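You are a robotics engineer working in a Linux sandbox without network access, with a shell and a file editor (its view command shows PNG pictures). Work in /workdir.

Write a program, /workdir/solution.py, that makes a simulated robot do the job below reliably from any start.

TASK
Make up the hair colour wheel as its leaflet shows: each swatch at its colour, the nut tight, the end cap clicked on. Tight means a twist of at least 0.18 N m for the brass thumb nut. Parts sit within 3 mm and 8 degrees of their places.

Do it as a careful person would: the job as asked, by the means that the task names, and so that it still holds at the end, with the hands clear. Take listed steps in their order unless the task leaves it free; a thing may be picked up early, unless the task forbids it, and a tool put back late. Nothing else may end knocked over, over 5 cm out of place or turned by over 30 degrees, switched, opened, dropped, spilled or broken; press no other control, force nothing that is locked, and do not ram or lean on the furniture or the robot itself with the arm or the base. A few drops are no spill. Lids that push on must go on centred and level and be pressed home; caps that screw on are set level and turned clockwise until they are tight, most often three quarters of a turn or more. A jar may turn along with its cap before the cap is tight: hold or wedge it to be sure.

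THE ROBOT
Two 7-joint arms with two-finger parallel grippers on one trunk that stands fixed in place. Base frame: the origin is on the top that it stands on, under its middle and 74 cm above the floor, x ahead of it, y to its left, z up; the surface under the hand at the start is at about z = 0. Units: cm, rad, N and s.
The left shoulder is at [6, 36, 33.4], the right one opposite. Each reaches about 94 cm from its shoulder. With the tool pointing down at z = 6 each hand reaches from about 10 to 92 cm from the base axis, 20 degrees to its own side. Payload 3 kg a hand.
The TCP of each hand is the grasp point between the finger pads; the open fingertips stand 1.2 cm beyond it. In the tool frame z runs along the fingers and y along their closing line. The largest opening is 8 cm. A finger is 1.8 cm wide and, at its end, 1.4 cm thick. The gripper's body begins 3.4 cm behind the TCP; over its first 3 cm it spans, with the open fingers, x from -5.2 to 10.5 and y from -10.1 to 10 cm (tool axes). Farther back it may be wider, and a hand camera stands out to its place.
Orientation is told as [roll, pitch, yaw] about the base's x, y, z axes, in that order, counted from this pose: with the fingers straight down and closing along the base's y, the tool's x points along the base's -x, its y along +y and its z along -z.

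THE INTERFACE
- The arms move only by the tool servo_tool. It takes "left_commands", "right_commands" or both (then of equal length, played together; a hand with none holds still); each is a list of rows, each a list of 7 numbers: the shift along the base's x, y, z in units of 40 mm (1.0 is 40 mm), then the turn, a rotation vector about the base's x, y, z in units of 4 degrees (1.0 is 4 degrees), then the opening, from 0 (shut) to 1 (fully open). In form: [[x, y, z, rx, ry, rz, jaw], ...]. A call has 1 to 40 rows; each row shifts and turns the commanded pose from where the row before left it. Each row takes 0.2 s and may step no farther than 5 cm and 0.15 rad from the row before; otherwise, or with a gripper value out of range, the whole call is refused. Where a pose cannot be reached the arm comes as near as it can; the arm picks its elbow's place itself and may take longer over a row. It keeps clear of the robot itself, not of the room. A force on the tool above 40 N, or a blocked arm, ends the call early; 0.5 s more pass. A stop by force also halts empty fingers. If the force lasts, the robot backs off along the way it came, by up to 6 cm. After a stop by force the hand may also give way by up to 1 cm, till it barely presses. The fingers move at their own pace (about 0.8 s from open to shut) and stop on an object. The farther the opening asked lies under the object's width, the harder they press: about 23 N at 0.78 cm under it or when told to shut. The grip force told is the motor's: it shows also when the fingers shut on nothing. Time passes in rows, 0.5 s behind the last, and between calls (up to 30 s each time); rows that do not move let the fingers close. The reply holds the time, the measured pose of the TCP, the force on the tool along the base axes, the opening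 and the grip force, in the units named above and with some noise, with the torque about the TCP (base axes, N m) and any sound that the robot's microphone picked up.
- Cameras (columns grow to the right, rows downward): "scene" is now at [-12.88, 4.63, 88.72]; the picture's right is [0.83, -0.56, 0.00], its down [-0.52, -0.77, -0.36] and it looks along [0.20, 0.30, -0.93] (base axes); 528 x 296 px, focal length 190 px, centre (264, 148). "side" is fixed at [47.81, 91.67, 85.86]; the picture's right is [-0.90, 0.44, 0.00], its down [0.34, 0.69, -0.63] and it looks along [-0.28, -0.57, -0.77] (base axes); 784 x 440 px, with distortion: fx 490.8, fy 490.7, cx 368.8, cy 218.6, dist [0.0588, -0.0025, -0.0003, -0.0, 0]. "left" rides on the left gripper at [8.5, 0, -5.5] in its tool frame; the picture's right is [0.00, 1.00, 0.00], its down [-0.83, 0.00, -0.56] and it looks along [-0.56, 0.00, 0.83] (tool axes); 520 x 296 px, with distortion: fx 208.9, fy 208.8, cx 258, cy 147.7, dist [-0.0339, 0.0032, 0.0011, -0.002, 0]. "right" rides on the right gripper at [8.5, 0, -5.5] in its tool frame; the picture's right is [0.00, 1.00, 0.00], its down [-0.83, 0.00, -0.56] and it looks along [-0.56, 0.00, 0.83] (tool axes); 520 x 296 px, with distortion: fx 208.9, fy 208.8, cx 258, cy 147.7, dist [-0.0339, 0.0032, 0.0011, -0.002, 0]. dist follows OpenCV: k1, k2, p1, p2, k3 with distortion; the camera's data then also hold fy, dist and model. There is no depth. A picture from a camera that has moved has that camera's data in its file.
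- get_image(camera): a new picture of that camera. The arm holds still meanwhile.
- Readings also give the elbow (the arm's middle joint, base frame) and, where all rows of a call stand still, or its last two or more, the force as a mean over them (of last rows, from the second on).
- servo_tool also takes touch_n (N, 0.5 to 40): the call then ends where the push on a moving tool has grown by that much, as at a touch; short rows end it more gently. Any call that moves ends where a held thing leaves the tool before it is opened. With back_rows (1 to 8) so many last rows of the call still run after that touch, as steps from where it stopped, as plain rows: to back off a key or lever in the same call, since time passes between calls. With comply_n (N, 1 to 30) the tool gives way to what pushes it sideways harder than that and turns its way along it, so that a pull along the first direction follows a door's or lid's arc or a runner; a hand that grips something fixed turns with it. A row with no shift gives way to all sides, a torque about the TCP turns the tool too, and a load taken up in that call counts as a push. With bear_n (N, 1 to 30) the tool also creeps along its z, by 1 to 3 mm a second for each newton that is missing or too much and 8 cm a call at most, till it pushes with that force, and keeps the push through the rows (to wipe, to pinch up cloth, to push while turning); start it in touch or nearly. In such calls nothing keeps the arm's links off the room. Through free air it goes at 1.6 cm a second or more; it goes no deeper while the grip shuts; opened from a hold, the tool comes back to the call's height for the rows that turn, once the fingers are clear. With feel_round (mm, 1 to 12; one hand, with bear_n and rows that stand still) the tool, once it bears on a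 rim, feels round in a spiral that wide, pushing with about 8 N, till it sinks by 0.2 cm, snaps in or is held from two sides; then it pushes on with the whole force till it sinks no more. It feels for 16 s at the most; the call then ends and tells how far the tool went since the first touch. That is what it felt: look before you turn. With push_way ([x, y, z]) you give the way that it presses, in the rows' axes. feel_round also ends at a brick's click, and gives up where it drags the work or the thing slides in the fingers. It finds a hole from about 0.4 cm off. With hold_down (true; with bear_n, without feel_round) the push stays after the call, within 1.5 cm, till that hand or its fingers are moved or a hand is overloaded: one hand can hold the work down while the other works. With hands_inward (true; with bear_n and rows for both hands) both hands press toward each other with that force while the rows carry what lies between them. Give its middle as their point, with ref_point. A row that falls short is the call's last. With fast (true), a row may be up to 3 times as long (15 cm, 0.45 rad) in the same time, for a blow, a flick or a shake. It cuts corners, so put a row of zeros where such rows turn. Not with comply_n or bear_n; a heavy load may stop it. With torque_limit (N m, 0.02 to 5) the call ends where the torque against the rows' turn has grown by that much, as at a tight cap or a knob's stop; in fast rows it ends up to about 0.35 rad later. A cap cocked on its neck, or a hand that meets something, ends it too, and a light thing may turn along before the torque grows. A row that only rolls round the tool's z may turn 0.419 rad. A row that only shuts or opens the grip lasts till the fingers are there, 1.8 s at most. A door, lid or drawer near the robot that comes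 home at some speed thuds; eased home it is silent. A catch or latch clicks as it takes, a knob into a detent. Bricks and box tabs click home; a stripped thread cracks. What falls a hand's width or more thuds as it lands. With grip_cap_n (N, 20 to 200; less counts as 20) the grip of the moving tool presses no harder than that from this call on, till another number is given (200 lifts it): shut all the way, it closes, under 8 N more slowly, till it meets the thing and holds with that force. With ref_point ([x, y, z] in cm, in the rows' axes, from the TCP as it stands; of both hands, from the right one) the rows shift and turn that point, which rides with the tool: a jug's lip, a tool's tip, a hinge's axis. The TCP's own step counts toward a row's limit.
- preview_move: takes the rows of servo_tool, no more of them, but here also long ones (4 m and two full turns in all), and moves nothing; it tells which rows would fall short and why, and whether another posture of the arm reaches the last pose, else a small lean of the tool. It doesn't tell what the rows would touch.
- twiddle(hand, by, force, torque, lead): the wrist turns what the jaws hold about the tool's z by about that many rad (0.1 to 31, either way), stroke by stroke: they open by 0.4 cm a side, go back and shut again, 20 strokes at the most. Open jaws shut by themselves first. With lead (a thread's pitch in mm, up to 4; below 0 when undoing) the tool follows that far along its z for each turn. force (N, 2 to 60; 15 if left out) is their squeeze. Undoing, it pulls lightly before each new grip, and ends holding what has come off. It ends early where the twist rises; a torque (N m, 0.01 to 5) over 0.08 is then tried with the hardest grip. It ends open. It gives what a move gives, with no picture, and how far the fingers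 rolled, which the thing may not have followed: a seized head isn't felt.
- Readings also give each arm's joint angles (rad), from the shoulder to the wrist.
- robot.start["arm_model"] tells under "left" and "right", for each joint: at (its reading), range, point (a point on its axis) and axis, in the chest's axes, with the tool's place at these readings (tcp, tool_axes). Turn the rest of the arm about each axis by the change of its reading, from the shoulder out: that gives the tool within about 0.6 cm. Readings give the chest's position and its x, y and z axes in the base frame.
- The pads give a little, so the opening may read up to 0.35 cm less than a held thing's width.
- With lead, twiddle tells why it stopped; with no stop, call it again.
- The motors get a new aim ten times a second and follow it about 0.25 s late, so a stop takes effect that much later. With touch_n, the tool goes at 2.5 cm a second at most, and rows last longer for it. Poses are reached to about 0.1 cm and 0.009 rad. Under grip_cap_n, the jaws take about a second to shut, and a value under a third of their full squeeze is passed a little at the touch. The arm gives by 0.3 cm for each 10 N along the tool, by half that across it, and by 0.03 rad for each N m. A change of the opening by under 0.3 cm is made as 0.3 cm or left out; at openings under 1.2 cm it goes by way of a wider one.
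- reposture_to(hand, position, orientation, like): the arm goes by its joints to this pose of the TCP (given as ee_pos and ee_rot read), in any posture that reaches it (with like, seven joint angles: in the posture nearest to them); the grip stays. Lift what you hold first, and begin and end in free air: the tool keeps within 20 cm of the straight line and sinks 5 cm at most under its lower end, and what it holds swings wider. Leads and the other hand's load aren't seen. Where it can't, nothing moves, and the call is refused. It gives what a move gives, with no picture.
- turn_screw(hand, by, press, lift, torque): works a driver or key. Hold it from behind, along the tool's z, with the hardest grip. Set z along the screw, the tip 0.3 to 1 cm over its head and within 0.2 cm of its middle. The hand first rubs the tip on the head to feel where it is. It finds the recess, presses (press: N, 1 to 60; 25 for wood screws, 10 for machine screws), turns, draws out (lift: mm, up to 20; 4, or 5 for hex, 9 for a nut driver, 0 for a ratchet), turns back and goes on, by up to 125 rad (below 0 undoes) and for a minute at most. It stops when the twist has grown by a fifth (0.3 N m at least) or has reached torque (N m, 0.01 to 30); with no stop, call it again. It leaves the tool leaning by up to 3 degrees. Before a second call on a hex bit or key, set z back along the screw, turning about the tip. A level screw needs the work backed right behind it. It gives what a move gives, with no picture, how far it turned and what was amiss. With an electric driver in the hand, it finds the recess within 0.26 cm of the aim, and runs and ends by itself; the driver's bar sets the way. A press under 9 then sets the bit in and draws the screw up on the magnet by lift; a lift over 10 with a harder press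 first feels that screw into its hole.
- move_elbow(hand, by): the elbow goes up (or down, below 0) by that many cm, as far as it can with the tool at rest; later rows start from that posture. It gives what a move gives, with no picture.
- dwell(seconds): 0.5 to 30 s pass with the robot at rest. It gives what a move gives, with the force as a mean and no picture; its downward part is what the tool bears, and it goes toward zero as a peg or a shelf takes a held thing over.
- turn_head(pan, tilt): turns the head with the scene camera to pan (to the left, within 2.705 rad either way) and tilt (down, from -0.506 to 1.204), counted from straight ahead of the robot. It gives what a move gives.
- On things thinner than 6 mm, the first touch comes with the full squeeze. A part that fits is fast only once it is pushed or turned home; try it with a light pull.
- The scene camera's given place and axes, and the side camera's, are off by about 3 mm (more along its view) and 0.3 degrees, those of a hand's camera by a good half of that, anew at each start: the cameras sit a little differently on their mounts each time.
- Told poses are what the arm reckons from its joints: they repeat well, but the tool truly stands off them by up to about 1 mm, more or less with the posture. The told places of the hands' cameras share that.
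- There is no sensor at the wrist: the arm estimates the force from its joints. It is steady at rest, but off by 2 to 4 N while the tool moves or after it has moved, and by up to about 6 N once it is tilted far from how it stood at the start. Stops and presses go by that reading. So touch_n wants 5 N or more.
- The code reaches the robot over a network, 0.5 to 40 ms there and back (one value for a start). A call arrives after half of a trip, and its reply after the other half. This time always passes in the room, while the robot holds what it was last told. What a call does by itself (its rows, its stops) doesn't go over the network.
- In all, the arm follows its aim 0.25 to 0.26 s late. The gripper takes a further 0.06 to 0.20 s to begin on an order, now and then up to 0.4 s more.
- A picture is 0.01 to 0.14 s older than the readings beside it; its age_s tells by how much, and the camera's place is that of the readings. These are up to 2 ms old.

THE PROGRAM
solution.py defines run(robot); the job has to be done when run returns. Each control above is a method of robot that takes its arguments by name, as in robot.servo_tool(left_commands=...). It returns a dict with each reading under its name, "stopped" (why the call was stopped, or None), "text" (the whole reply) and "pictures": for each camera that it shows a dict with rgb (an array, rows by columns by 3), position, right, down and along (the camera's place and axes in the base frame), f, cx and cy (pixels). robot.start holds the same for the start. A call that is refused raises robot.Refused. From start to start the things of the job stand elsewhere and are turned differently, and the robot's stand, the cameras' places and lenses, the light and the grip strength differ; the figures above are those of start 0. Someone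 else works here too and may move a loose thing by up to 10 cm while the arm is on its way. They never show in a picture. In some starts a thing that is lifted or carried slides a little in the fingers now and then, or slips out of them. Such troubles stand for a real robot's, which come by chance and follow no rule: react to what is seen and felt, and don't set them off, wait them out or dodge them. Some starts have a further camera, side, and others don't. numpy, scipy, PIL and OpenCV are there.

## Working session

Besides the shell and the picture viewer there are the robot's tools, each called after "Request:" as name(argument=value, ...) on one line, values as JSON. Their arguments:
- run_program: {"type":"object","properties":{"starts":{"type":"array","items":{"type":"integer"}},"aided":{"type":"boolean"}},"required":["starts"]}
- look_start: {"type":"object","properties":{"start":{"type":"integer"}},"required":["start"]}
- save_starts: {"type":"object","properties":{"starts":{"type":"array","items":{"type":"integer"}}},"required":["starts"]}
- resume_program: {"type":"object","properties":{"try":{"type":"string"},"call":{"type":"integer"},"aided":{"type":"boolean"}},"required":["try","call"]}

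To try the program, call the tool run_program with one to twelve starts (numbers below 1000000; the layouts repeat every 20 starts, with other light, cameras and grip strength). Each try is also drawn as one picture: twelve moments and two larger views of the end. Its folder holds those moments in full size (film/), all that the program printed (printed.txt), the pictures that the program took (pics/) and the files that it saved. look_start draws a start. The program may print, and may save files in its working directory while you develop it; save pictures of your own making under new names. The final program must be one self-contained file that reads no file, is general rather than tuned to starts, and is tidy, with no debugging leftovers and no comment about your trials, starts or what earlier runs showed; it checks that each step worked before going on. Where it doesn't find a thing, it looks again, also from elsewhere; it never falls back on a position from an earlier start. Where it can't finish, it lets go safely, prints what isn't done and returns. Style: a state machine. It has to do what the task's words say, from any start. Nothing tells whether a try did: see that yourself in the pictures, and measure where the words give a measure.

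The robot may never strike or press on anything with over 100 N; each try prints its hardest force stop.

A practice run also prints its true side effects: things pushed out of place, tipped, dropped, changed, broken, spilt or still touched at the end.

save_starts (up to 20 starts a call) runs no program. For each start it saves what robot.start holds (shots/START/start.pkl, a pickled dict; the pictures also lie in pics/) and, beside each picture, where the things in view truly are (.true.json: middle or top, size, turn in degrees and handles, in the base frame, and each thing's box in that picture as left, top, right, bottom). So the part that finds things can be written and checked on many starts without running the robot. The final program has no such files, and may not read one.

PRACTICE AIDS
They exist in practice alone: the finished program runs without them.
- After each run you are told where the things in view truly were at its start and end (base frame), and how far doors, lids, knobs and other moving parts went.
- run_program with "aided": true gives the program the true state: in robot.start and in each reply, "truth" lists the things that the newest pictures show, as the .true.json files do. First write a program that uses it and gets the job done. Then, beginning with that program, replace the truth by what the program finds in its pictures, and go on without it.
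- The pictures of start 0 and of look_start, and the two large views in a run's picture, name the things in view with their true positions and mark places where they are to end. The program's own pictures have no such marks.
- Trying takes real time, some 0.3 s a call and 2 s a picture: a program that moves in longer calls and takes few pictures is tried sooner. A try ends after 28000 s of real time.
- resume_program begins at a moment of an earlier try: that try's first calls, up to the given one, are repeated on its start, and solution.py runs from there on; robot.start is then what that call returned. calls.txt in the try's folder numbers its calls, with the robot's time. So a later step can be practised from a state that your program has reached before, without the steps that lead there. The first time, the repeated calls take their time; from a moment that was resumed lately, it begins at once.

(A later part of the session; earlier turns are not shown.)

Request:
run_program(starts=[2,4,6,18], aided=true)

```text
start 2: the program ran to its end; ended at 422 s after 311 calls; force stops 0; side effects: none; picture: runs/030_start2/film.png
truly, at the start (base frame, cm): colour wheel base middle [25.8, 40.8, 3.6], turned -95.0 degrees; black hair swatch middle [19.7, 22.1, 0.8], turned -130.0 degrees; brown hair swatch middle [21.1, 60.4, 0.8], turned 99.0 degrees; red hair swatch middle [30.5, 12.9, 0.8], turned -102.0 degrees; orange hair swatch middle [-3.0, 50.9, 0.8], turned 81.0 degrees; gold hair swatch middle [8.2, 10.7, 0.8], turned -62.0 degrees; white hair swatch middle [7.0, 64.6, 0.8], turned -90.0 degrees; grey hair swatch middle [5.2, 20.8, 0.8], turned -95.0 degrees; blue hair swatch middle [17.4, 65.6, 0.8], turned -96.0 degrees; green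 hair swatch middle [33.9, 69.1, 0.8], turned -150.0 degrees; purple hair swatch middle [31.6, 20.5, 0.8], turned -38.0 degrees; spacer sleeve middle [28.3, 85.8, 0.8], turned -125.0 degrees; clamp disc middle [35.5, -1.0, 0.8], turned 134.0 degrees; brass thumb nut middle [14.9, 0.2, 0.7], turned -178.0 degrees; pink end cap middle [33.0, 75.7, 0.9], turned -2.0 degrees; scrap tin middle [27.0, -24.5, 1.2], turned -90.0 degrees
truly, at the end (base frame, cm): colour wheel base middle [28.2, 54.9, 3.6], turned -87.0 degrees; black hair swatch middle [35.9, 55.4, 2.4], turned -85.0 degrees; brown hair swatch middle [34.7, 50.8, 2.4], turned -122.0 degrees; red hair swatch middle [31.0, 47.7, 2.4], turned -159.0 degrees; orange hair swatch middle [26.1, 47.2, 2.7], turned 165.0 degrees; gold hair swatch middle [8.2, 10.7, 0.8], turned -62.0 degrees; white hair swatch middle [7.0, 64.6, 0.8], turned -90.0 degrees; grey hair swatch middle [5.2, 20.8, 0.8], turned -95.0 degrees; blue hair swatch middle [16.9, 66.1, 0.8], turned -92.0 degrees; green hair swatch middle [33.9, 69.1, 0.8], turned -150.0 degrees; purple hair swatch middle [31.6, 20.5, 0.8], turned -38.0 degrees; spacer sleeve middle [28.2, 55.0, 2.4], turned 122.0 degrees; clamp disc middle [35.5, -1.0, 0.8], turned 134.0 degrees; brass thumb nut middle [14.9, 0.2, 0.7], turned -178.0 degrees; pink end cap middle [33.0, 75.7, 0.9], turned -2.0 degrees; thumb handle middle [16.2, -78.9, 0.8], turned 0.0 degrees
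!! moved wheel sleeve colour wheel base [25.8, 40.8, 3.6] [28.8, 41.4, 3.6] 1.0 0
!! moved hover orange colour wheel base [28.8, 41.4, 3.6] [28.2, 54.9, 3.6] 7.0 0
!! moved hover orange blue hair swatch [17.4, 65.6, 0.8] [16.9, 66.1, 0.8] 4.0 1
orange: it has moved
!! seat orange [0.34 0.03 0.  ] -1.0 5
orange: it does not sit in its place
!! in-hand orange [-0.08 -0.01 -0.04] 5
!! seat orange [ 0.24 -0.04  0.  ] 0.0 5
orange: it does not sit in its place
!! in-hand orange [ 0.06 -0.01 -0.12] 5
!! seat orange [0.24 0.   0.  ] -1.0 5
orange: it does not sit in its place
!! in-hand orange [ 0.04 -0.04 -0.  ] 5
!! seat orange [0.43 0.02 0.  ] 0.0 5
orange: it does not sit in its place
!! in-hand orange [ 0.01 -0.05 -0.06] 5
!! seat orange [ 0.34 -0.01  0.  ] 0.0 5
orange: it does not sit in its place
!! in-hand orange [ 0.07 -0.    0.02] 5
!! seat orange [ 0.46 -0.08  0.  ] 0.0 5
orange: it does not sit in its place
!! in-hand orange [ 0.04  0.   -0.01] 5
!! seat orange [ 0.34 -0.01  0.  ] 0.0 5
orange: it does not sit in its place
!! in-hand orange [-0.01 -0.03 -0.03] 5
!! seat orange [ 0.24 -0.04  0.  ] 0.0 5
orange: it does not sit in its place
Not done: orange, gold, white, grey, blue, green, purple, disc, nut, cap
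!! real 178 sim 421.6

start 4: the program ran to its end; ended at 783 s after 432 calls; force stops 1, the hardest at 40 N; side effects: none; picture: runs/030_start4/film.png
truly, at the start (base frame, cm): colour wheel base middle [32.0, 32.8, 3.6], turned -88.0 degrees; black hair swatch middle [1.0, 15.2, 0.8], turned 59.0 degrees; brown hair swatch middle [25.3, 50.2, 0.8], turned -81.0 degrees; red hair swatch middle [43.4, 9.5, 0.8], turned -89.0 degrees; orange hair swatch middle [14.0, 45.3, 0.8], turned 14.0 degrees; gold hair swatch middle [13.4, -6.3, 0.8], turned -155.0 degrees; white hair swatch middle [29.5, 70.7, 0.8], turned -98.0 degrees; grey hair swatch middle [23.2, 11.4, 0.8], turned -83.0 degrees; blue hair swatch middle [22.8, 61.0, 0.8], turned 103.0 degrees; green hair swatch middle [41.1, 54.1, 0.8], turned -35.0 degrees; purple hair swatch middle [23.4, 16.6, 0.8], turned -90.0 degrees; spacer sleeve middle [17.2, 81.9, 0.8], turned -118.0 degrees; clamp disc middle [29.7, -5.2, 0.8], turned -156.0 degrees; brass thumb nut middle [12.3, 2.1, 0.7], turned -2.0 degrees; pink end cap middle [45.0, 70.1, 0.9], turned 177.0 degrees; wheel leaflet middle [58.7, 33.7, 13.3], turned -91.0 degrees
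truly, at the end (base frame, cm): colour wheel base middle [32.1, 32.9, 3.6], turned -88.0 degrees; black hair swatch middle [39.8, 33.1, 2.4], turned -88.0 degrees; brown hair swatch middle [38.4, 28.5, 2.4], turned -124.0 degrees; red hair swatch middle [34.7, 25.6, 2.4], turned -160.0 degrees; orange hair swatch middle [29.9, 25.4, 2.4], turned 163.0 degrees; gold hair swatch middle [26.0, 28.1, 2.4], turned 128.0 degrees; white hair swatch middle [24.4, 32.6, 2.4], turned 92.0 degrees; grey hair swatch middle [25.7, 37.1, 2.4], turned 56.0 degrees; blue hair swatch middle [29.5, 40.1, 2.4], turned 20.0 degrees; green hair swatch middle [34.3, 40.2, 2.4], turned -16.0 degrees; purple hair swatch middle [38.1, 37.6, 2.4], turned -51.0 degrees; spacer sleeve middle [32.1, 32.8, 2.4], turned -91.0 degrees; clamp disc middle [32.1, 32.8, 4.0], turned 63.0 degrees; brass thumb nut middle [32.1, 32.9, 5.5], turned -122.0 degrees; pink end cap middle [32.1, 32.9, 7.1], turned -43.0 degrees
!! seat sleeve [0.1 0.  3.2] 0 0
sleeve: it does not sit in its place
black: no clear way for the right arm
!! insert black 0.0 0.37 0.35 True
!! seat black [0.37 0.02 0.  ] 0.0 5
black: it does not sit in its place
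!! in-hand black [-0.05  0.05 -0.02] 5
orange: the left arm was stopped on its way: stopped (left hand): the force on the tool passed its limit at 40 N (the readings are from after the stop); the commanded pose is now the measured one
orange: it has moved
!! moved hover orange orange hair swatch [40.5, 2.8, 0.8] [41.0, 2.6, 0.8] -2.0 1
!! moved wheel orange wheel leaflet [58.7, 33.7, 13.3] [61.3, 34.1, 13.3] 3.0 0
Done: the wheel is made up.
!! real 359 sim 783.0

start 6: the program ran to its end; ended at 848 s after 471 calls; force stops 1, the hardest at 40 N; side effects: none; picture: runs/030_start6/film.png
truly, at the start (base frame, cm): colour wheel base middle [23.3, 18.2, 3.6], turned -89.0 degrees; black hair swatch middle [21.8, -0.1, 0.8], turned -112.0 degrees; brown hair swatch middle [33.1, 38.0, 0.8], turned -18.0 degrees; red hair swatch middle [45.3, -8.7, 0.8], turned -114.0 degrees; orange hair swatch middle [17.5, 38.4, 0.8], turned 6.0 degrees; gold hair swatch middle [27.8, -16.4, 0.8], turned 27.0 degrees; white hair swatch middle [22.6, 50.5, 0.8], turned -107.0 degrees; grey hair swatch middle [13.1, -1.1, 0.8], turned 125.0 degrees; blue hair swatch middle [23.2, 39.4, 0.8], turned -155.0 degrees; green hair swatch middle [36.1, 49.4, 0.8], turned 113.0 degrees; purple hair swatch middle [33.5, 0.5, 0.8], turned -113.0 degrees; spacer sleeve middle [14.2, 45.9, 0.8], turned -32.0 degrees; clamp disc middle [47.0, -20.4, 0.8], turned -24.0 degrees; brass thumb nut middle [8.0, -21.2, 0.7], turned 138.0 degrees; pink end cap middle [43.9, 51.0, 0.9], turned 164.0 degrees; wheel leaflet middle [52.2, 17.5, 13.3], turned -85.0 degrees
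truly, at the end (base frame, cm): colour wheel base middle [23.2, 18.2, 3.6], turned -89.0 degrees; black hair swatch middle [30.9, 18.3, 2.4], turned -89.0 degrees; brown hair swatch middle [29.5, 13.8, 2.4], turned -125.0 degrees; red hair swatch middle [25.8, 10.8, 2.4], turned -161.0 degrees; orange hair swatch middle [21.0, 10.8, 2.4], turned 163.0 degrees; gold hair swatch middle [17.0, 13.5, 2.4], turned 128.0 degrees; white hair swatch middle [15.6, 18.1, 2.4], turned 91.0 degrees; grey hair swatch middle [17.0, 22.6, 2.4], turned 55.0 degrees; blue hair swatch middle [20.7, 25.4, 2.4], turned 19.0 degrees; green hair swatch middle [25.4, 25.5, 2.4], turned -17.0 degrees; purple hair swatch middle [29.4, 22.8, 2.4], turned -53.0 degrees; spacer sleeve middle [23.2, 18.2, 2.4], turned -11.0 degrees; clamp disc middle [23.3, 18.2, 4.0], turned -130.0 degrees; brass thumb nut middle [23.2, 18.2, 5.5], turned 125.0 degrees; pink end cap middle [23.2, 18.2, 7.1], turned 165.0 degrees
sleeve: it has moved
!! in-hand black [-0.01 -0.   -0.5 ] 3
!! insert black 0.0 0.5 0.26 False
nut: it has moved
Done: the wheel is made up.
!! real 371 sim 847.7

start 18: the program ran to its end; ended at 870 s after 540 calls; force stops 2, the hardest at 40 N; side effects: none; picture: runs/030_start18/film.png
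truly, at the start (base frame, cm): colour wheel base middle [30.7, -3.7, 3.6], turned -88.0 degrees; black hair swatch middle [11.8, -17.4, 0.8], turned -11.0 degrees; brown hair swatch middle [37.6, 17.3, 0.8], turned -104.0 degrees; red hair swatch middle [19.3, -29.4, 0.8], turned 116.0 degrees; orange hair swatch middle [28.0, 17.3, 0.8], turned -89.0 degrees; gold hair swatch middle [20.2, -39.1, 0.8], turned -52.0 degrees; white hair swatch middle [4.0, 20.6, 0.8], turned -93.0 degrees; grey hair swatch middle [22.2, -21.0, 0.8], turned -85.0 degrees; blue hair swatch middle [16.5, 21.2, 0.8], turned 122.0 degrees; green hair swatch middle [40.7, 25.2, 0.8], turned -87.0 degrees; purple hair swatch middle [33.7, -21.2, 0.8], turned 81.0 degrees; spacer sleeve middle [13.4, 11.9, 0.8], turned 149.0 degrees; clamp disc middle [36.4, -42.8, 0.8], turned 29.0 degrees; brass thumb nut middle [25.7, -47.0, 0.7], turned -88.0 degrees; pink end cap middle [18.2, 28.3, 0.9], turned -138.0 degrees; wheel leaflet middle [58.3, -0.1, 13.3], turned -85.0 degrees
truly, at the end (base frame, cm): colour wheel base middle [30.7, -3.8, 3.6], turned -88.0 degrees; black hair swatch middle [38.5, -3.5, 2.4], turned -88.0 degrees; brown hair swatch middle [37.1, -8.1, 2.4], turned -124.0 degrees; red hair swatch middle [33.3, -11.1, 2.4], turned -160.0 degrees; orange hair swatch middle [28.6, -11.3, 2.4], turned 164.0 degrees; gold hair swatch middle [24.7, -8.5, 2.4], turned 129.0 degrees; white hair swatch middle [23.0, -4.0, 2.4], turned 92.0 degrees; grey hair swatch middle [24.3, 0.5, 2.4], turned 56.0 degrees; blue hair swatch middle [28.1, 3.4, 2.4], turned 20.0 degrees; green hair swatch middle [32.8, 3.6, 2.4], turned -16.0 degrees; purple hair swatch middle [36.7, 1.0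, 2.4], turned -52.0 degrees; spacer sleeve middle [30.8, -3.8, 2.4], turned 93.0 degrees; clamp disc middle [30.8, -3.8, 4.0], turned 129.0 degrees; brass thumb nut middle [30.7, -3.8, 5.5], turned -110.0 degrees; pink end cap middle [30.7, -3.8, 7.1], turned 60.0 degrees
!! insert gold 0.0 0.39 0.37 True
!! seat gold [ 0.24 -0.02  0.  ] 0.0 5
gold: it does not sit in its place
!! in-hand gold [ 0.07 -0.03  0.02] 5
!! seat gold [ 0.24 -0.02  0.  ] 0.0 5
gold: it does not sit in its place
gold: it is not in the fingers, which stand 2.15 cm apart
!! in-hand gold [ 0.05  0.06 -0.06] 5
!! seat gold [ 0.24 -0.02  0.  ] 0.0 5
gold: it does not sit in its place
!! in-hand gold [ 0.06 -0.01 -0.08] 5
!! seat gold [ 0.38 -0.    0.  ] 0.0 5
gold: it does not sit in its place
!! in-hand gold [ 0.01 -0.02  0.03] 5
!! seat gold [ 0.24 -0.02  0.  ] 0.0 5
gold: it does not sit in its place
!! in-hand gold [ 0.03  0.03 -0.02] 5
!! seat gold [ 0.24 -0.02  0.  ] 0.0 5
gold: it does not sit in its place
!! in-hand gold [0.06 0.06 0.  ] 5
!! seat gold [ 0.46 -0.06  0.  ] 0.0 5
gold: it does not sit in its place
!! in-hand gold [ 0.05  0.05 -0.02] 6
cap: it has moved
Done: the wheel is made up.
!! real 397 sim 869.8
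```

```bash
cd /workdir && ls && wc -l src/* dev/* && cat src/00_head.py src/10_motion.py
```

```text
dev
pics
runs
shots
solution.py
src
start0
      10 src/00_head.py
     417 src/10_motion.py
      74 src/20_kit.py
     229 src/30_plan.py
     290 src/60_job.py
  112631 dev/D.pkl
    1746 dev/a.png
      49 dev/aided.py
   11734 dev/b.png
      26 dev/base.py
      26 dev/cam.py
      27 dev/col.py
      28 dev/exp1.py
      22 dev/fitcol.py
      48 dev/kin.py
     611 dev/layouts.png
      25 dev/layouts.py
      29 dev/log.py
    8802 dev/m_left0.png
    9324 dev/m_left1.png
    9410 dev/m_right0.png
    9254 dev/m_right1.png
    7076 dev/m_scene0.png
    7852 dev/m_scene1.png
    7761 dev/m_side0.png
    7662 dev/m_side1.png
       2 dev/mk.sh
      13 dev/mont.py
      16 dev/phys.py
      29 dev/plan_t.py
       3 dev/show.sh
    1020 dev/sol.py
      11 dev/t.py
       7 dev/t2.py
      13 dev/tile.py
      12 dev/tools.py
      11 dev/tt.py
  196300 total
"""Makes up the hair colour wheel as its leaflet shows."""

from typing import NamedTuple

import cv2
import numpy as np
from scipy import ndimage
from scipy.spatial.distance import cdist
from scipy.spatial.transform import Rotation

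# --------------------------------------------------------------------------------------
# Arm geometry
# --------------------------------------------------------------------------------------

HANDS = ("left", "right")
UP = np.array([0.0, 0.0, 1.0])
TOOL_DOWN = np.diag([-1.0, 1.0, -1.0])
MIRROR = np.array([1.0, -1.0, 1.0])         # the left arm moves as the right one's mirror image
CAMERA_MOUNT = np.array([8.5, 0.0, -5.5])
SHOULDER = np.array([6.0, -36.0, 33.4])
ELBOW_OFFSET, UPPER_ARM, FOREARM, WRIST_OFFSET, WRIST_TO_TCP = 8.25, 31.6, 38.4, 8.8, 20.7
JOINT_LOW = np.array([-2.862, -1.727, -2.862, 0.105, -2.862, -0.575, -3.647])
JOINT_HIGH = np.array([2.862, 1.727, 2.862, 3.036, 2.862, 3.124, 2.076])
PARKED = np.array([-1.6, -0.35, 0.0, 2.2, 0.0, 1.3, -0.8])


def other(hand):
    return HANDS[1 - HANDS.index(hand)]


def wrap(angle):
    return (angle + np.pi) % (2 * np.pi) - np.pi


def heading(yaw):
    return np.array([np.cos(yaw), np.sin(yaw), 0.0])


def plane_turn(angle, i, j):
    """Rotation matrices that turn axis i toward axis j."""
    angle = np.asarray(angle, float)
    out = np.zeros(angle.shape + (3, 3))
    out[..., 3 - i - j, 3 - i - j] = 1
    out[..., i, i] = out[..., j, j] = np.cos(angle)
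    out[..., j, i] = np.sin(angle)
    out[..., i, j] = -np.sin(angle)
    return out


def rot_y(angle):
    return plane_turn(angle, 2, 0)


def rot_z(angle):
    return plane_turn(angle, 0, 1)


def tool_axes(yaw, lean=0.0):
    """Fingers down, camera looking toward yaw; a positive lean lifts the camera over the TCP."""
    return rot_z(yaw) @ rot_y(lean) @ TOOL_DOWN


def link_frames(hand, q):
    """Origins (n, 7, 3) and axes (n, 7, 3, 3) of the links; the last link's frame is the tool's."""
    q = np.atleast_2d(q)
    axes, turned = [], np.eye(3)
    for joint in range(7):
        turned = turned @ (rot_y if joint % 2 else rot_z)(q[:, joint])
        axes.append(turned)
    shoulder = np.broadcast_to(SHOULDER, (len(q), 3))
    elbow = shoulder + axes[2] @ np.array([ELBOW_OFFSET, 0, UPPER_ARM])
    wrist = elbow + axes[3] @ np.array([-ELBOW_OFFSET, 0, FOREARM])
    tcp = wrist + axes[5] @ np.array([-WRIST_OFFSET, 0, WRIST_TO_TCP])
    origins = np.stack([shoulder, shoulder, elbow, elbow, wrist, wrist, tcp], 1)
    axes = np.stack(axes, 1)
    if hand == "left":
        return origins * MIRROR, axes * np.outer(MIRROR, MIRROR)
    return origins, axes


def tool_pose(hand, q):
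    origins, axes = link_frames(hand, q)
    return origins[0, -1], axes[0, -1]


def postures(hand, place, axes, count=130):
    """All joint angles that put the tool at a pose, sampled over the last joint."""
    if hand == "left":
        place, axes = place * MIRROR, axes * np.outer(MIRROR, MIRROR)
    q7 = np.linspace(JOINT_LOW[6], JOINT_HIGH[6], count)
    axes6 = axes @ rot_z(-q7)
    reach = place - WRIST_TO_TCP * axes[:, 2] + WRIST_OFFSET * axes6[:, :, 0] - SHOULDER
    upper, fore = np.hypot(ELBOW_OFFSET, UPPER_ARM), np.hypot(ELBOW_OFFSET, FOREARM)
    bend = ((reach ** 2).sum(1) - upper ** 2 - fore ** 2) / (2 * upper * fore)
    q4 = (np.arccos(np.clip(bend, -1, 1))
          + np.arctan2(ELBOW_OFFSET, UPPER_ARM) + np.arctan2(ELBOW_OFFSET, FOREARM))
    reach4 = rot_y(-q4) @ np.array([ELBOW_OFFSET, 0, UPPER_ARM]) + [-ELBOW_OFFSET, 0, FOREARM]
    reach6 = np.einsum("nij,ni->nj", axes6, reach)
    swing = reach4[:, 2] / np.hypot(reach6[:, 0], reach6[:, 2])
    valid = (abs(bend) < 1) & (abs(swing) < 1)
    found = []
    for wrist_sign in (1, -1):
        q6 = np.arctan2(-reach6[:, 0], reach6[:, 2]) + wrist_sign * np.arccos(np.clip(swing, -1, 1))
        q6 = wrap(q6 - 1.5) + 1.5
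        reach5 = np.einsum("nij,nj->ni", rot_y(q6), reach6)
        q5 = wrap(-np.arctan2(reach5[:, 1], reach5[:, 0]) + np.arctan2(reach4[:, 1], reach4[:, 0]))
        axes3 = axes6 @ rot_y(-q6) @ rot_z(-q5) @ rot_y(-q4)
        for sign in (1, -1):
            q1 = np.arctan2(sign * axes3[:, 1, 2], sign * axes3[:, 0, 2])
            q2 = sign * np.arccos(np.clip(axes3[:, 2, 2], -1, 1))
            q3 = np.arctan2(sign * axes3[:, 2, 1], -sign * axes3[:, 2, 0])
            found.append(np.stack([q1, q2, q3, q4, q5, q6, q7], 1)[valid])
    q = np.vstack(found)
    return q[((q > JOINT_LOW) & (q < JOINT_HIGH)).all(1)]


def follow(hand, q, place, axes):
    """Carries postures to a nearby pose with the least joint motion; also tells which arrive."""
    q = np.array(q, float)
    for step in range(9):
        origins, links = link_frames(hand, q)
        shift = (place - origins[:, -1]) / 30
        turn = Rotation.from_matrix(axes @ links[:, -1].transpose(0, 2, 1)).as_rotvec()
        miss = np.hstack([shift, turn])
        size = np.linalg.norm(miss, axis=1, keepdims=True)
        if size.max() < 1e-3 or step == 8:
            break
        hinges = np.stack([links[:, j, :, 2 - j % 2] for j in range(7)], 1)
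        if hand == "left":
            hinges = hinges * np.array([-1, 1, -1, 1, -1, 1, -1])[:, None]
        jacobian = np.concatenate([np.cross(hinges, origins[:, -1:] - origins) / 30, hinges], 2)
        normal = jacobian.transpose(0, 2, 1) @ jacobian + 1e-4 * np.eye(6)
        miss *= np.minimum(1, 0.15 / (size + 1e-9))
        q += (jacobian @ np.linalg.solve(normal, miss[..., None]))[..., 0]
    return q, size[:, 0] < 3e-3


# --------------------------------------------------------------------------------------
# Keeping clear: the robot as spheres (link, x, y, z, radius), the room as simple solids
# --------------------------------------------------------------------------------------

def beads(link, start, end, radius, count=2):
    return [(link, *point, radius) for point in np.linspace(start, end, count)]


BODY = np.array(
    beads(0, (0, 0, -17), (0, -2, -8), 6.3) + beads(0, (0, -1, 0), (0, -7.5, 0), 6.0)
    + beads(1, (0, 3, 0), (0, 7.5, 0), 6.0) + beads(1, (0, 3, 7), (0, 0, 17), 5.9, 3)
    + beads(2, (-8.2, 0, -11), (-7, 1, -6), 5.6) + beads(2, (0, 2, 0), (0, 6, 0), 5.5)
    + beads(3, (0, -2, 0), (0, -6, 0), 5.8) + beads(3, (-7, -1, 6), (-8.2, 0, 11), 5.6)
    + beads(4, (0, 0, -22), (0, 3, -18), 5.5) + beads(4, (0, 6, -13), (0, 8, -6), 3.9)
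    + beads(4, (0, 4.5, 0), (0, 8, 0), 4.8) + beads(5, (0, 0, 0), (-4, 0, 0), 5.4)
    + beads(5, (-8.8, 0, -3.5), (-8.8, 0, 1), 4.6) + beads(6, (0, 0, -15.5), (0, 0, -12.5), 4.8)
    + beads(6, (0, -6.5, -12.5), (0, 6.5, -12.5), 2.2) + beads(6, (0, -7.8, -9), (0, 7.8, -9), 2.6, 5)
    + beads(6, (0, -8, -5.6), (0, 8, -5.6), 2.2, 6) + beads(6, (-4.1, 0, -5.7), (-4.1, 0, -7.5), 1.6)
    + beads(6, (5, 0, -8), (5, 0, -8), 1.2, 1) + beads(6, (9.2, 0, -6.3), (9.2, 0, -6.3), 1.9, 1)
    + beads(6, (0, -3, -2), (0, 3, -2), 1.2) + beads(6, (0, -2, 0), (0, 2, 0), 1.0))
LINK, RADIUS = BODY[:, 0].astype(int), BODY[:, 4]
MOVING, HAND_LINK = LINK >= 2, LINK == 6
HULL = np.array([(x, y, -3.4) for x in (-1.9, 1.9) for y in np.linspace(-10, 10, 11)]
                + [(x, y, z) for x, z in ((-5.2, -4.5), (10.6, -4.7)) for y in (-2, 0, 2)])
FIXED = np.array(
    [bead for y in (35.3, -35.3) for bead in
     beads(0, (6, y, 0), (6, y, 6), 10.0) + beads(0, (6, y, 12), (6, y, 12), 9.4, 1)
     + beads(0, (-3, y - 1, 3), (-3, y + 1, 3), 9.5)]
    + beads(0, (0, 0, 1), (0, 0, 5), 6.2) + beads(0, (0, 0, 10), (-10, 0, 11), 4.6, 4)
    + beads(0, (-0.5, 0, 14), (-11, 0, 78), 3.6, 14) + beads(0, (-11, 0, 88), (-11, 0, 88), 11, 1))[:, 1:]
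NEAR, FAR = np.nonzero((LINK[:, None] <= 1) & (LINK >= 4) | (LINK[:, None] == 2) & (LINK >= 5))
LOAD = np.array([[0, 0, 0.5], [4, 0, 0.5], [-4, 0, 0.5], [0, 4, 0.5], [0, -4, 0.5]])
LEAFLET_WIDTH, LEAFLET_HEIGHT, LEAFLET_LEAN = 42.0, 26.5, np.radians(30)
WORK_SPAN = 57.0    # the kit lies within this distance of the wheel; beyond it are other people's things


def body_spheres(hand, q):
    origins, axes = link_frames(hand, q)
    offsets = BODY[:, 1:4] * (MIRROR if hand == "left" else 1)
    centres = origins[:, LINK] + np.einsum("nkij,kj->nki", axes[:, LINK], offsets)
    return centres, origins[:, -1], axes[:, -1]


def sphere_gaps(centres, radii, others, other_radii):
    """For each posture, the least gap between its spheres and some standing spheres."""
    gaps = cdist(centres.reshape(-1, 3), others) - other_radii
    return (gaps.min(1).reshape(centres.shape[:2]) - radii).min(1)


def strain(q, slack):
    """Ranks postures: roomy ones with the shoulder and the wrist at ease come out lowest."""
    twist = abs(q[:, [0, 1, 2, 4]]) @ [0.1, 0.3, 0.15, 0.4]
    return twist + 0.5 * np.maximum(3.5 - slack, 0) + 2.5 * np.maximum(1.5 - slack, 0)


class Room:
    """What the arms must keep clear of, as far as it is known."""

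    def __init__(self):
        self.leaflet = None     # the middle of its front edge, heading toward its back
        self.post = None
        self.rng = np.random.default_rng(0)

    def unseen_gap(self, points):
        """The gap to what may stand where the table has not been looked over."""
        x, y, z = np.moveaxis(points, -1, 0)
        gap = np.minimum(np.maximum(z - LEAFLET_HEIGHT, 40 - x), z - 12)
        return gap if self.leaflet is None else np.maximum(gap, WORK_SPAN - abs(y - self.post[1]))

    def leaflet_gap(self, points):
        if self.leaflet is None:
            return self.unseen_gap(points)
        local = (points - self.leaflet.place) @ rot_z(self.leaflet.yaw)
        face = np.maximum(local[..., 2] * np.sin(LEAFLET_LEAN) - local[..., 0] * np.cos(LEAFLET_LEAN),
                          local[..., 2] - LEAFLET_HEIGHT)
        side = abs(local[..., 1]) - LEAFLET_WIDTH / 2
        return np.hypot(np.maximum(face, 0), np.maximum(side, 0)) + np.minimum(np.maximum(face, side), 0)

    def slack(self, hand, q, other_q, travelling=False):
        """By how many cm each posture keeps its margins; below zero it does not."""
        q = np.atleast_2d(q)
        centres, tcp, axes = body_spheres(hand, q)
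        moving, radii = centres[:, MOVING], RADIUS[MOVING]
        bottom = centres[..., 2] - RADIUS
        gaps = [
            (np.linalg.norm(centres[:, NEAR] - centres[:, FAR], axis=2)
             - RADIUS[NEAR] - RADIUS[FAR]).min(1) - 2.1,
            sphere_gaps(moving, radii, FIXED[:, :3], FIXED[:, 3]),
            sphere_gaps(moving, radii, body_spheres(other(hand), other_q)[0][0], RADIUS) - 2.2,
            (self.leaflet_gap(moving) - radii - 0.7).min(1) / (3.5 if travelling else 1.3),
            bottom[:, MOVING & ~HAND_LINK].min(1) - 4,
            4 * ((tcp[:, 2:] + axes[:, 2] @ HULL.T).min(1) - 0.3),
            (72 - moving[..., 0] - radii).min(1),
            (moving[..., 0] - radii + 50).min(1),
            25 * np.minimum(q - JOINT_LOW, JOINT_HIGH - q).min(1),
        ]
        if travelling:
            load = tcp[:, None] + np.einsum("nij,kj->nki", axes, LOAD)
            lowest = np.concatenate([load - 1.5 * UP, moving - radii[:, None] * UP], 1)
            gaps += [lowest[..., 2].min(1) - 2.5, self.leaflet_gap(load).min(1) - 1.5,
                     (self.unseen_gap(moving) - radii).min(1) / 2.5,
                     sphere_gaps(load, -1.0, FIXED[:, :3], FIXED[:, 3]),
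                     8 * (0.0 - axes[:, 2, 2])]
            if self.post is not None:
                aside = np.linalg.norm(lowest[..., :2] - self.post[:2], axis=2) - 6
                gaps.append(np.maximum(aside, lowest[..., 2] - 7.5).min(1))
        return np.min(gaps, 0)

    def stances(self, hand, path, other_q):
        """Postures at the first of two poses from which the tool gets to the second, with their slack."""
        found = [(np.zeros((0, 7)), np.zeros(0))]
        for first in (1, 0):
            q = postures(hand, *path[first])
            slack = self.slack(hand, q, other_q) if len(q) else np.zeros(0)
            q, slack = q[slack > 0], slack[slack > 0]
            if not len(q):
                break
            moved, arrived = follow(hand, q, *path[1 - first])
            slack = np.minimum(slack, self.slack(hand, moved, other_q))
            usable = arrived & (abs(moved - q).max(1) < 0.9) & (slack > 0)
            found.append(((moved if first else q)[usable], slack[usable]))
            if (slack[usable] > 1.5).any():
                break
        return tuple(np.concatenate(column) for column in zip(*found))

    def route(self, hand, start, goal, other_q):
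        """Joint-space waypoints from start to goal, joined by clear straight moves, or None."""
        ends = np.array([start, goal])
        end_slack = self.slack(hand, ends, other_q, True)

        def clear(a, b):
            steps = np.linspace(a, b, int(abs(b - a).max() / 0.04) + 2)
            away = abs(steps[:, None] - ends).max(2)
            needed = np.minimum(2.0, (end_slack - 0.3 + 2.0 * away).min(1))
            return all((self.slack(hand, steps[k::4], other_q, True) > needed[k::4]).all()
                       for k in (2, 0, 1, 3) if k < len(steps))

        if clear(start, goal):
            return [goal]
        middle = ends.mean(0)
        for spread in (0.2, 0.4, 0.7):
            vias = middle + self.rng.normal(0, spread, (300, 7))
            vias = vias[self.slack(hand, vias, other_q, True) > 2.5]
            length = np.linalg.norm(vias - start, axis=1) + np.linalg.norm(vias - goal, axis=1)
            tilt = link_frames(hand, vias)[1][:, -1, 2, 2]
            for via in vias[np.argsort(length + 2 * tilt)[:25]]:
                if clear(start, via) and clear(via, goal):
                    return [via, goal]
        return self.grow_route(ends, clear)

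    def grow_route(self, ends, clear):
        """Grows a random tree from either end till they meet, then cuts the corners."""
        trees = [[[ends[0]]], [[ends[1]]]]

        def extend(tree, target, stride):
            branch = min(tree, key=lambda path: np.linalg.norm(path[-1] - target))
            step = target - branch[-1]
            node = branch[-1] + step * min(1, stride / (np.linalg.norm(step) + 1e-9))
            if not clear(branch[-1], node):
                return None
            tree.append(branch + [node])
            return node

        for attempt in range(1200):
            side = attempt % 2
            target = ends[0] + (ends[1] - ends[0]) * self.rng.random() + self.rng.normal(0, 1, 7)
            node = extend(trees[side], target, self.rng.uniform(0.3, 1.2))
            if node is None:
                continue
            if extend(trees[1 - side], node, 99) is not None:
                path, short = trees[0][-1] + trees[1][-1][::-1][1:], [0]
                while short[-1] < len(path) - 1:
                    short.append(next(k for k in range(len(path) - 1, short[-1], -1)
                                      if k == short[-1] + 1 or clear(path[short[-1]], path[k])))
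                return [path[k] for k in short[1:]]
            extend(trees[1 - side], node, 0.6)
        return None


# --------------------------------------------------------------------------------------
# Driving the arms
# --------------------------------------------------------------------------------------

class Setback(Exception):
    """A step did not go as meant; the state machine decides what to try next."""


class Arms:
    """The robot's calls in cm and rotation matrices, with the newest readings."""

    def __init__(self, robot, room):
        self.robot, self.room = robot, room
        self.reading = robot.start
        self.jaw = {hand: self.gap(hand) for hand in HANDS}

    def call(self, control, **arguments):
        try:
            self.reading = getattr(self.robot, control)(**arguments)
        except self.robot.Refused as refusal:
            raise Setback(f"{control} was refused: {refusal}") from None
        return self.reading

    def place(self, hand):
        return np.array(self.reading[f"{hand}_ee_pos"], float)

    def axes(self, hand):
        return Rotation.from_euler("xyz", self.reading[f"{hand}_ee_rot"]).as_matrix() @ TOOL_DOWN

    def joints(self, hand):
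        return np.array(self.reading[f"{hand}_joint angles"], float)

    def gap(self, hand):
        return float(self.reading[f"{hand}_finger_gap"])

    def force(self, hand):
        return np.array(self.reading[f"{hand}_force"], float)

    def rows(self, hand, shift, turn=(0, 0, 0), stride=2.0):
        count = int(np.ceil(max(np.linalg.norm(shift) / stride, np.linalg.norm(turn) / 0.12, 1e-6)))
        count = min(count, 40)
        row = np.concatenate([np.divide(shift, 4 * count), np.degrees(turn) / (4 * count),
                              [np.clip(self.jaw[hand] / 8, 0, 1)]])
        return {f"{hand}_commands": [row.tolist()] * count}

    def rows_to(self, hand, place, axes=None, stride=2.0):
        turn = np.zeros(3) if axes is None else Rotation.from_matrix(axes @ self.axes(hand).T).as_rotvec()
        return self.rows(hand, place - self.place(hand), turn, stride)

    def can_slide(self, hand, place, axes=None):
        reply = self.robot.preview_move(**self.rows_to(hand, place, axes, 1.0))
        return "fall short" not in reply["text"]

    def slide(self, hand, place, axes=None, stride=2.0, **options):
        """Moves the tool along a straight line; tells whether it ran without a stop."""
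        return not self.call("servo_tool", **self.rows_to(hand, place, axes, stride), **options)["stopped"]

    def set_jaw(self, hand, width, **options):
        self.jaw[hand] = width
        self.call("servo_tool", **self.rows(hand, np.zeros(3)), **options)

    def feel(self, hand, **options):
        """Bears down where the tool stands; tells what the robot heard and felt."""
        rows = {key: value * 8 for key, value in self.rows(hand, np.zeros(3)).items()}
        return self.call("servo_tool", **rows, **options)["text"]

    def travel(self, hand, goal):
        """Takes the arm through free air to a posture."""
        start = self.joints(hand)
        route = self.room.route(hand, start, goal, self.joints(other(hand)))
        if route is None:
            raise Setback(f"no clear way for the {hand} arm")
        for waypoint in route:
            self.swing(hand, start, waypoint)
            start = waypoint

    def swing(self, hand, start, goal):
        """One straight joint move, in pieces where the tool would stray or the move is refused."""
        path = link_frames(hand, np.linspace(start, goal, 21))[0][:, -1]
        stray = np.linalg.norm(path - np.linspace(path[0], path[-1], 21), axis=1).max()
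        place, axes = tool_pose(hand, goal)
        direct = stray < 14 and path[:, 2].min() > path[[0, -1], 2].min() - 3
        if not (direct and self.reposture(hand, place, axes, goal)):
            if abs(goal - start).max() > 0.25:
                self.swing(hand, start, (start + goal) / 2)
                self.swing(hand, (start + goal) / 2, goal)
                return
            self.slide(hand, place, axes)
        if self.reading["stopped"] or np.linalg.norm(self.place(hand) - place) > 1.5:
            raise Setback(f"the {hand} arm was stopped on its way: {self.reading['stopped']}")

    def reposture(self, hand, place, axes, like):
        angles = Rotation.from_matrix(axes @ TOOL_DOWN).as_euler("xyz")
        try:
            self.call("reposture_to", hand=hand, position=place.tolist(),
                      orientation=angles.tolist(), like=like.tolist())
        except Setback:
            return False
        return True

    def park(self, hand):
        if np.linalg.norm(self.place(hand) - tool_pose(hand, PARKED)[0]) > 3:
            self.travel(hand, PARKED)

    def go(self, hand, poses):
        """Brings the tool to the first pose, in a posture from which the others can be reached."""
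        q, slack = self.room.stances(hand, poses, self.joints(other(hand)))
        if not len(q):
            raise Setback(f"the {hand} arm has no posture for this")
        way = np.linalg.norm(q - self.joints(hand), axis=1)
        self.travel(hand, q[np.argmin(strain(q, slack) + 0.25 * way)])
```

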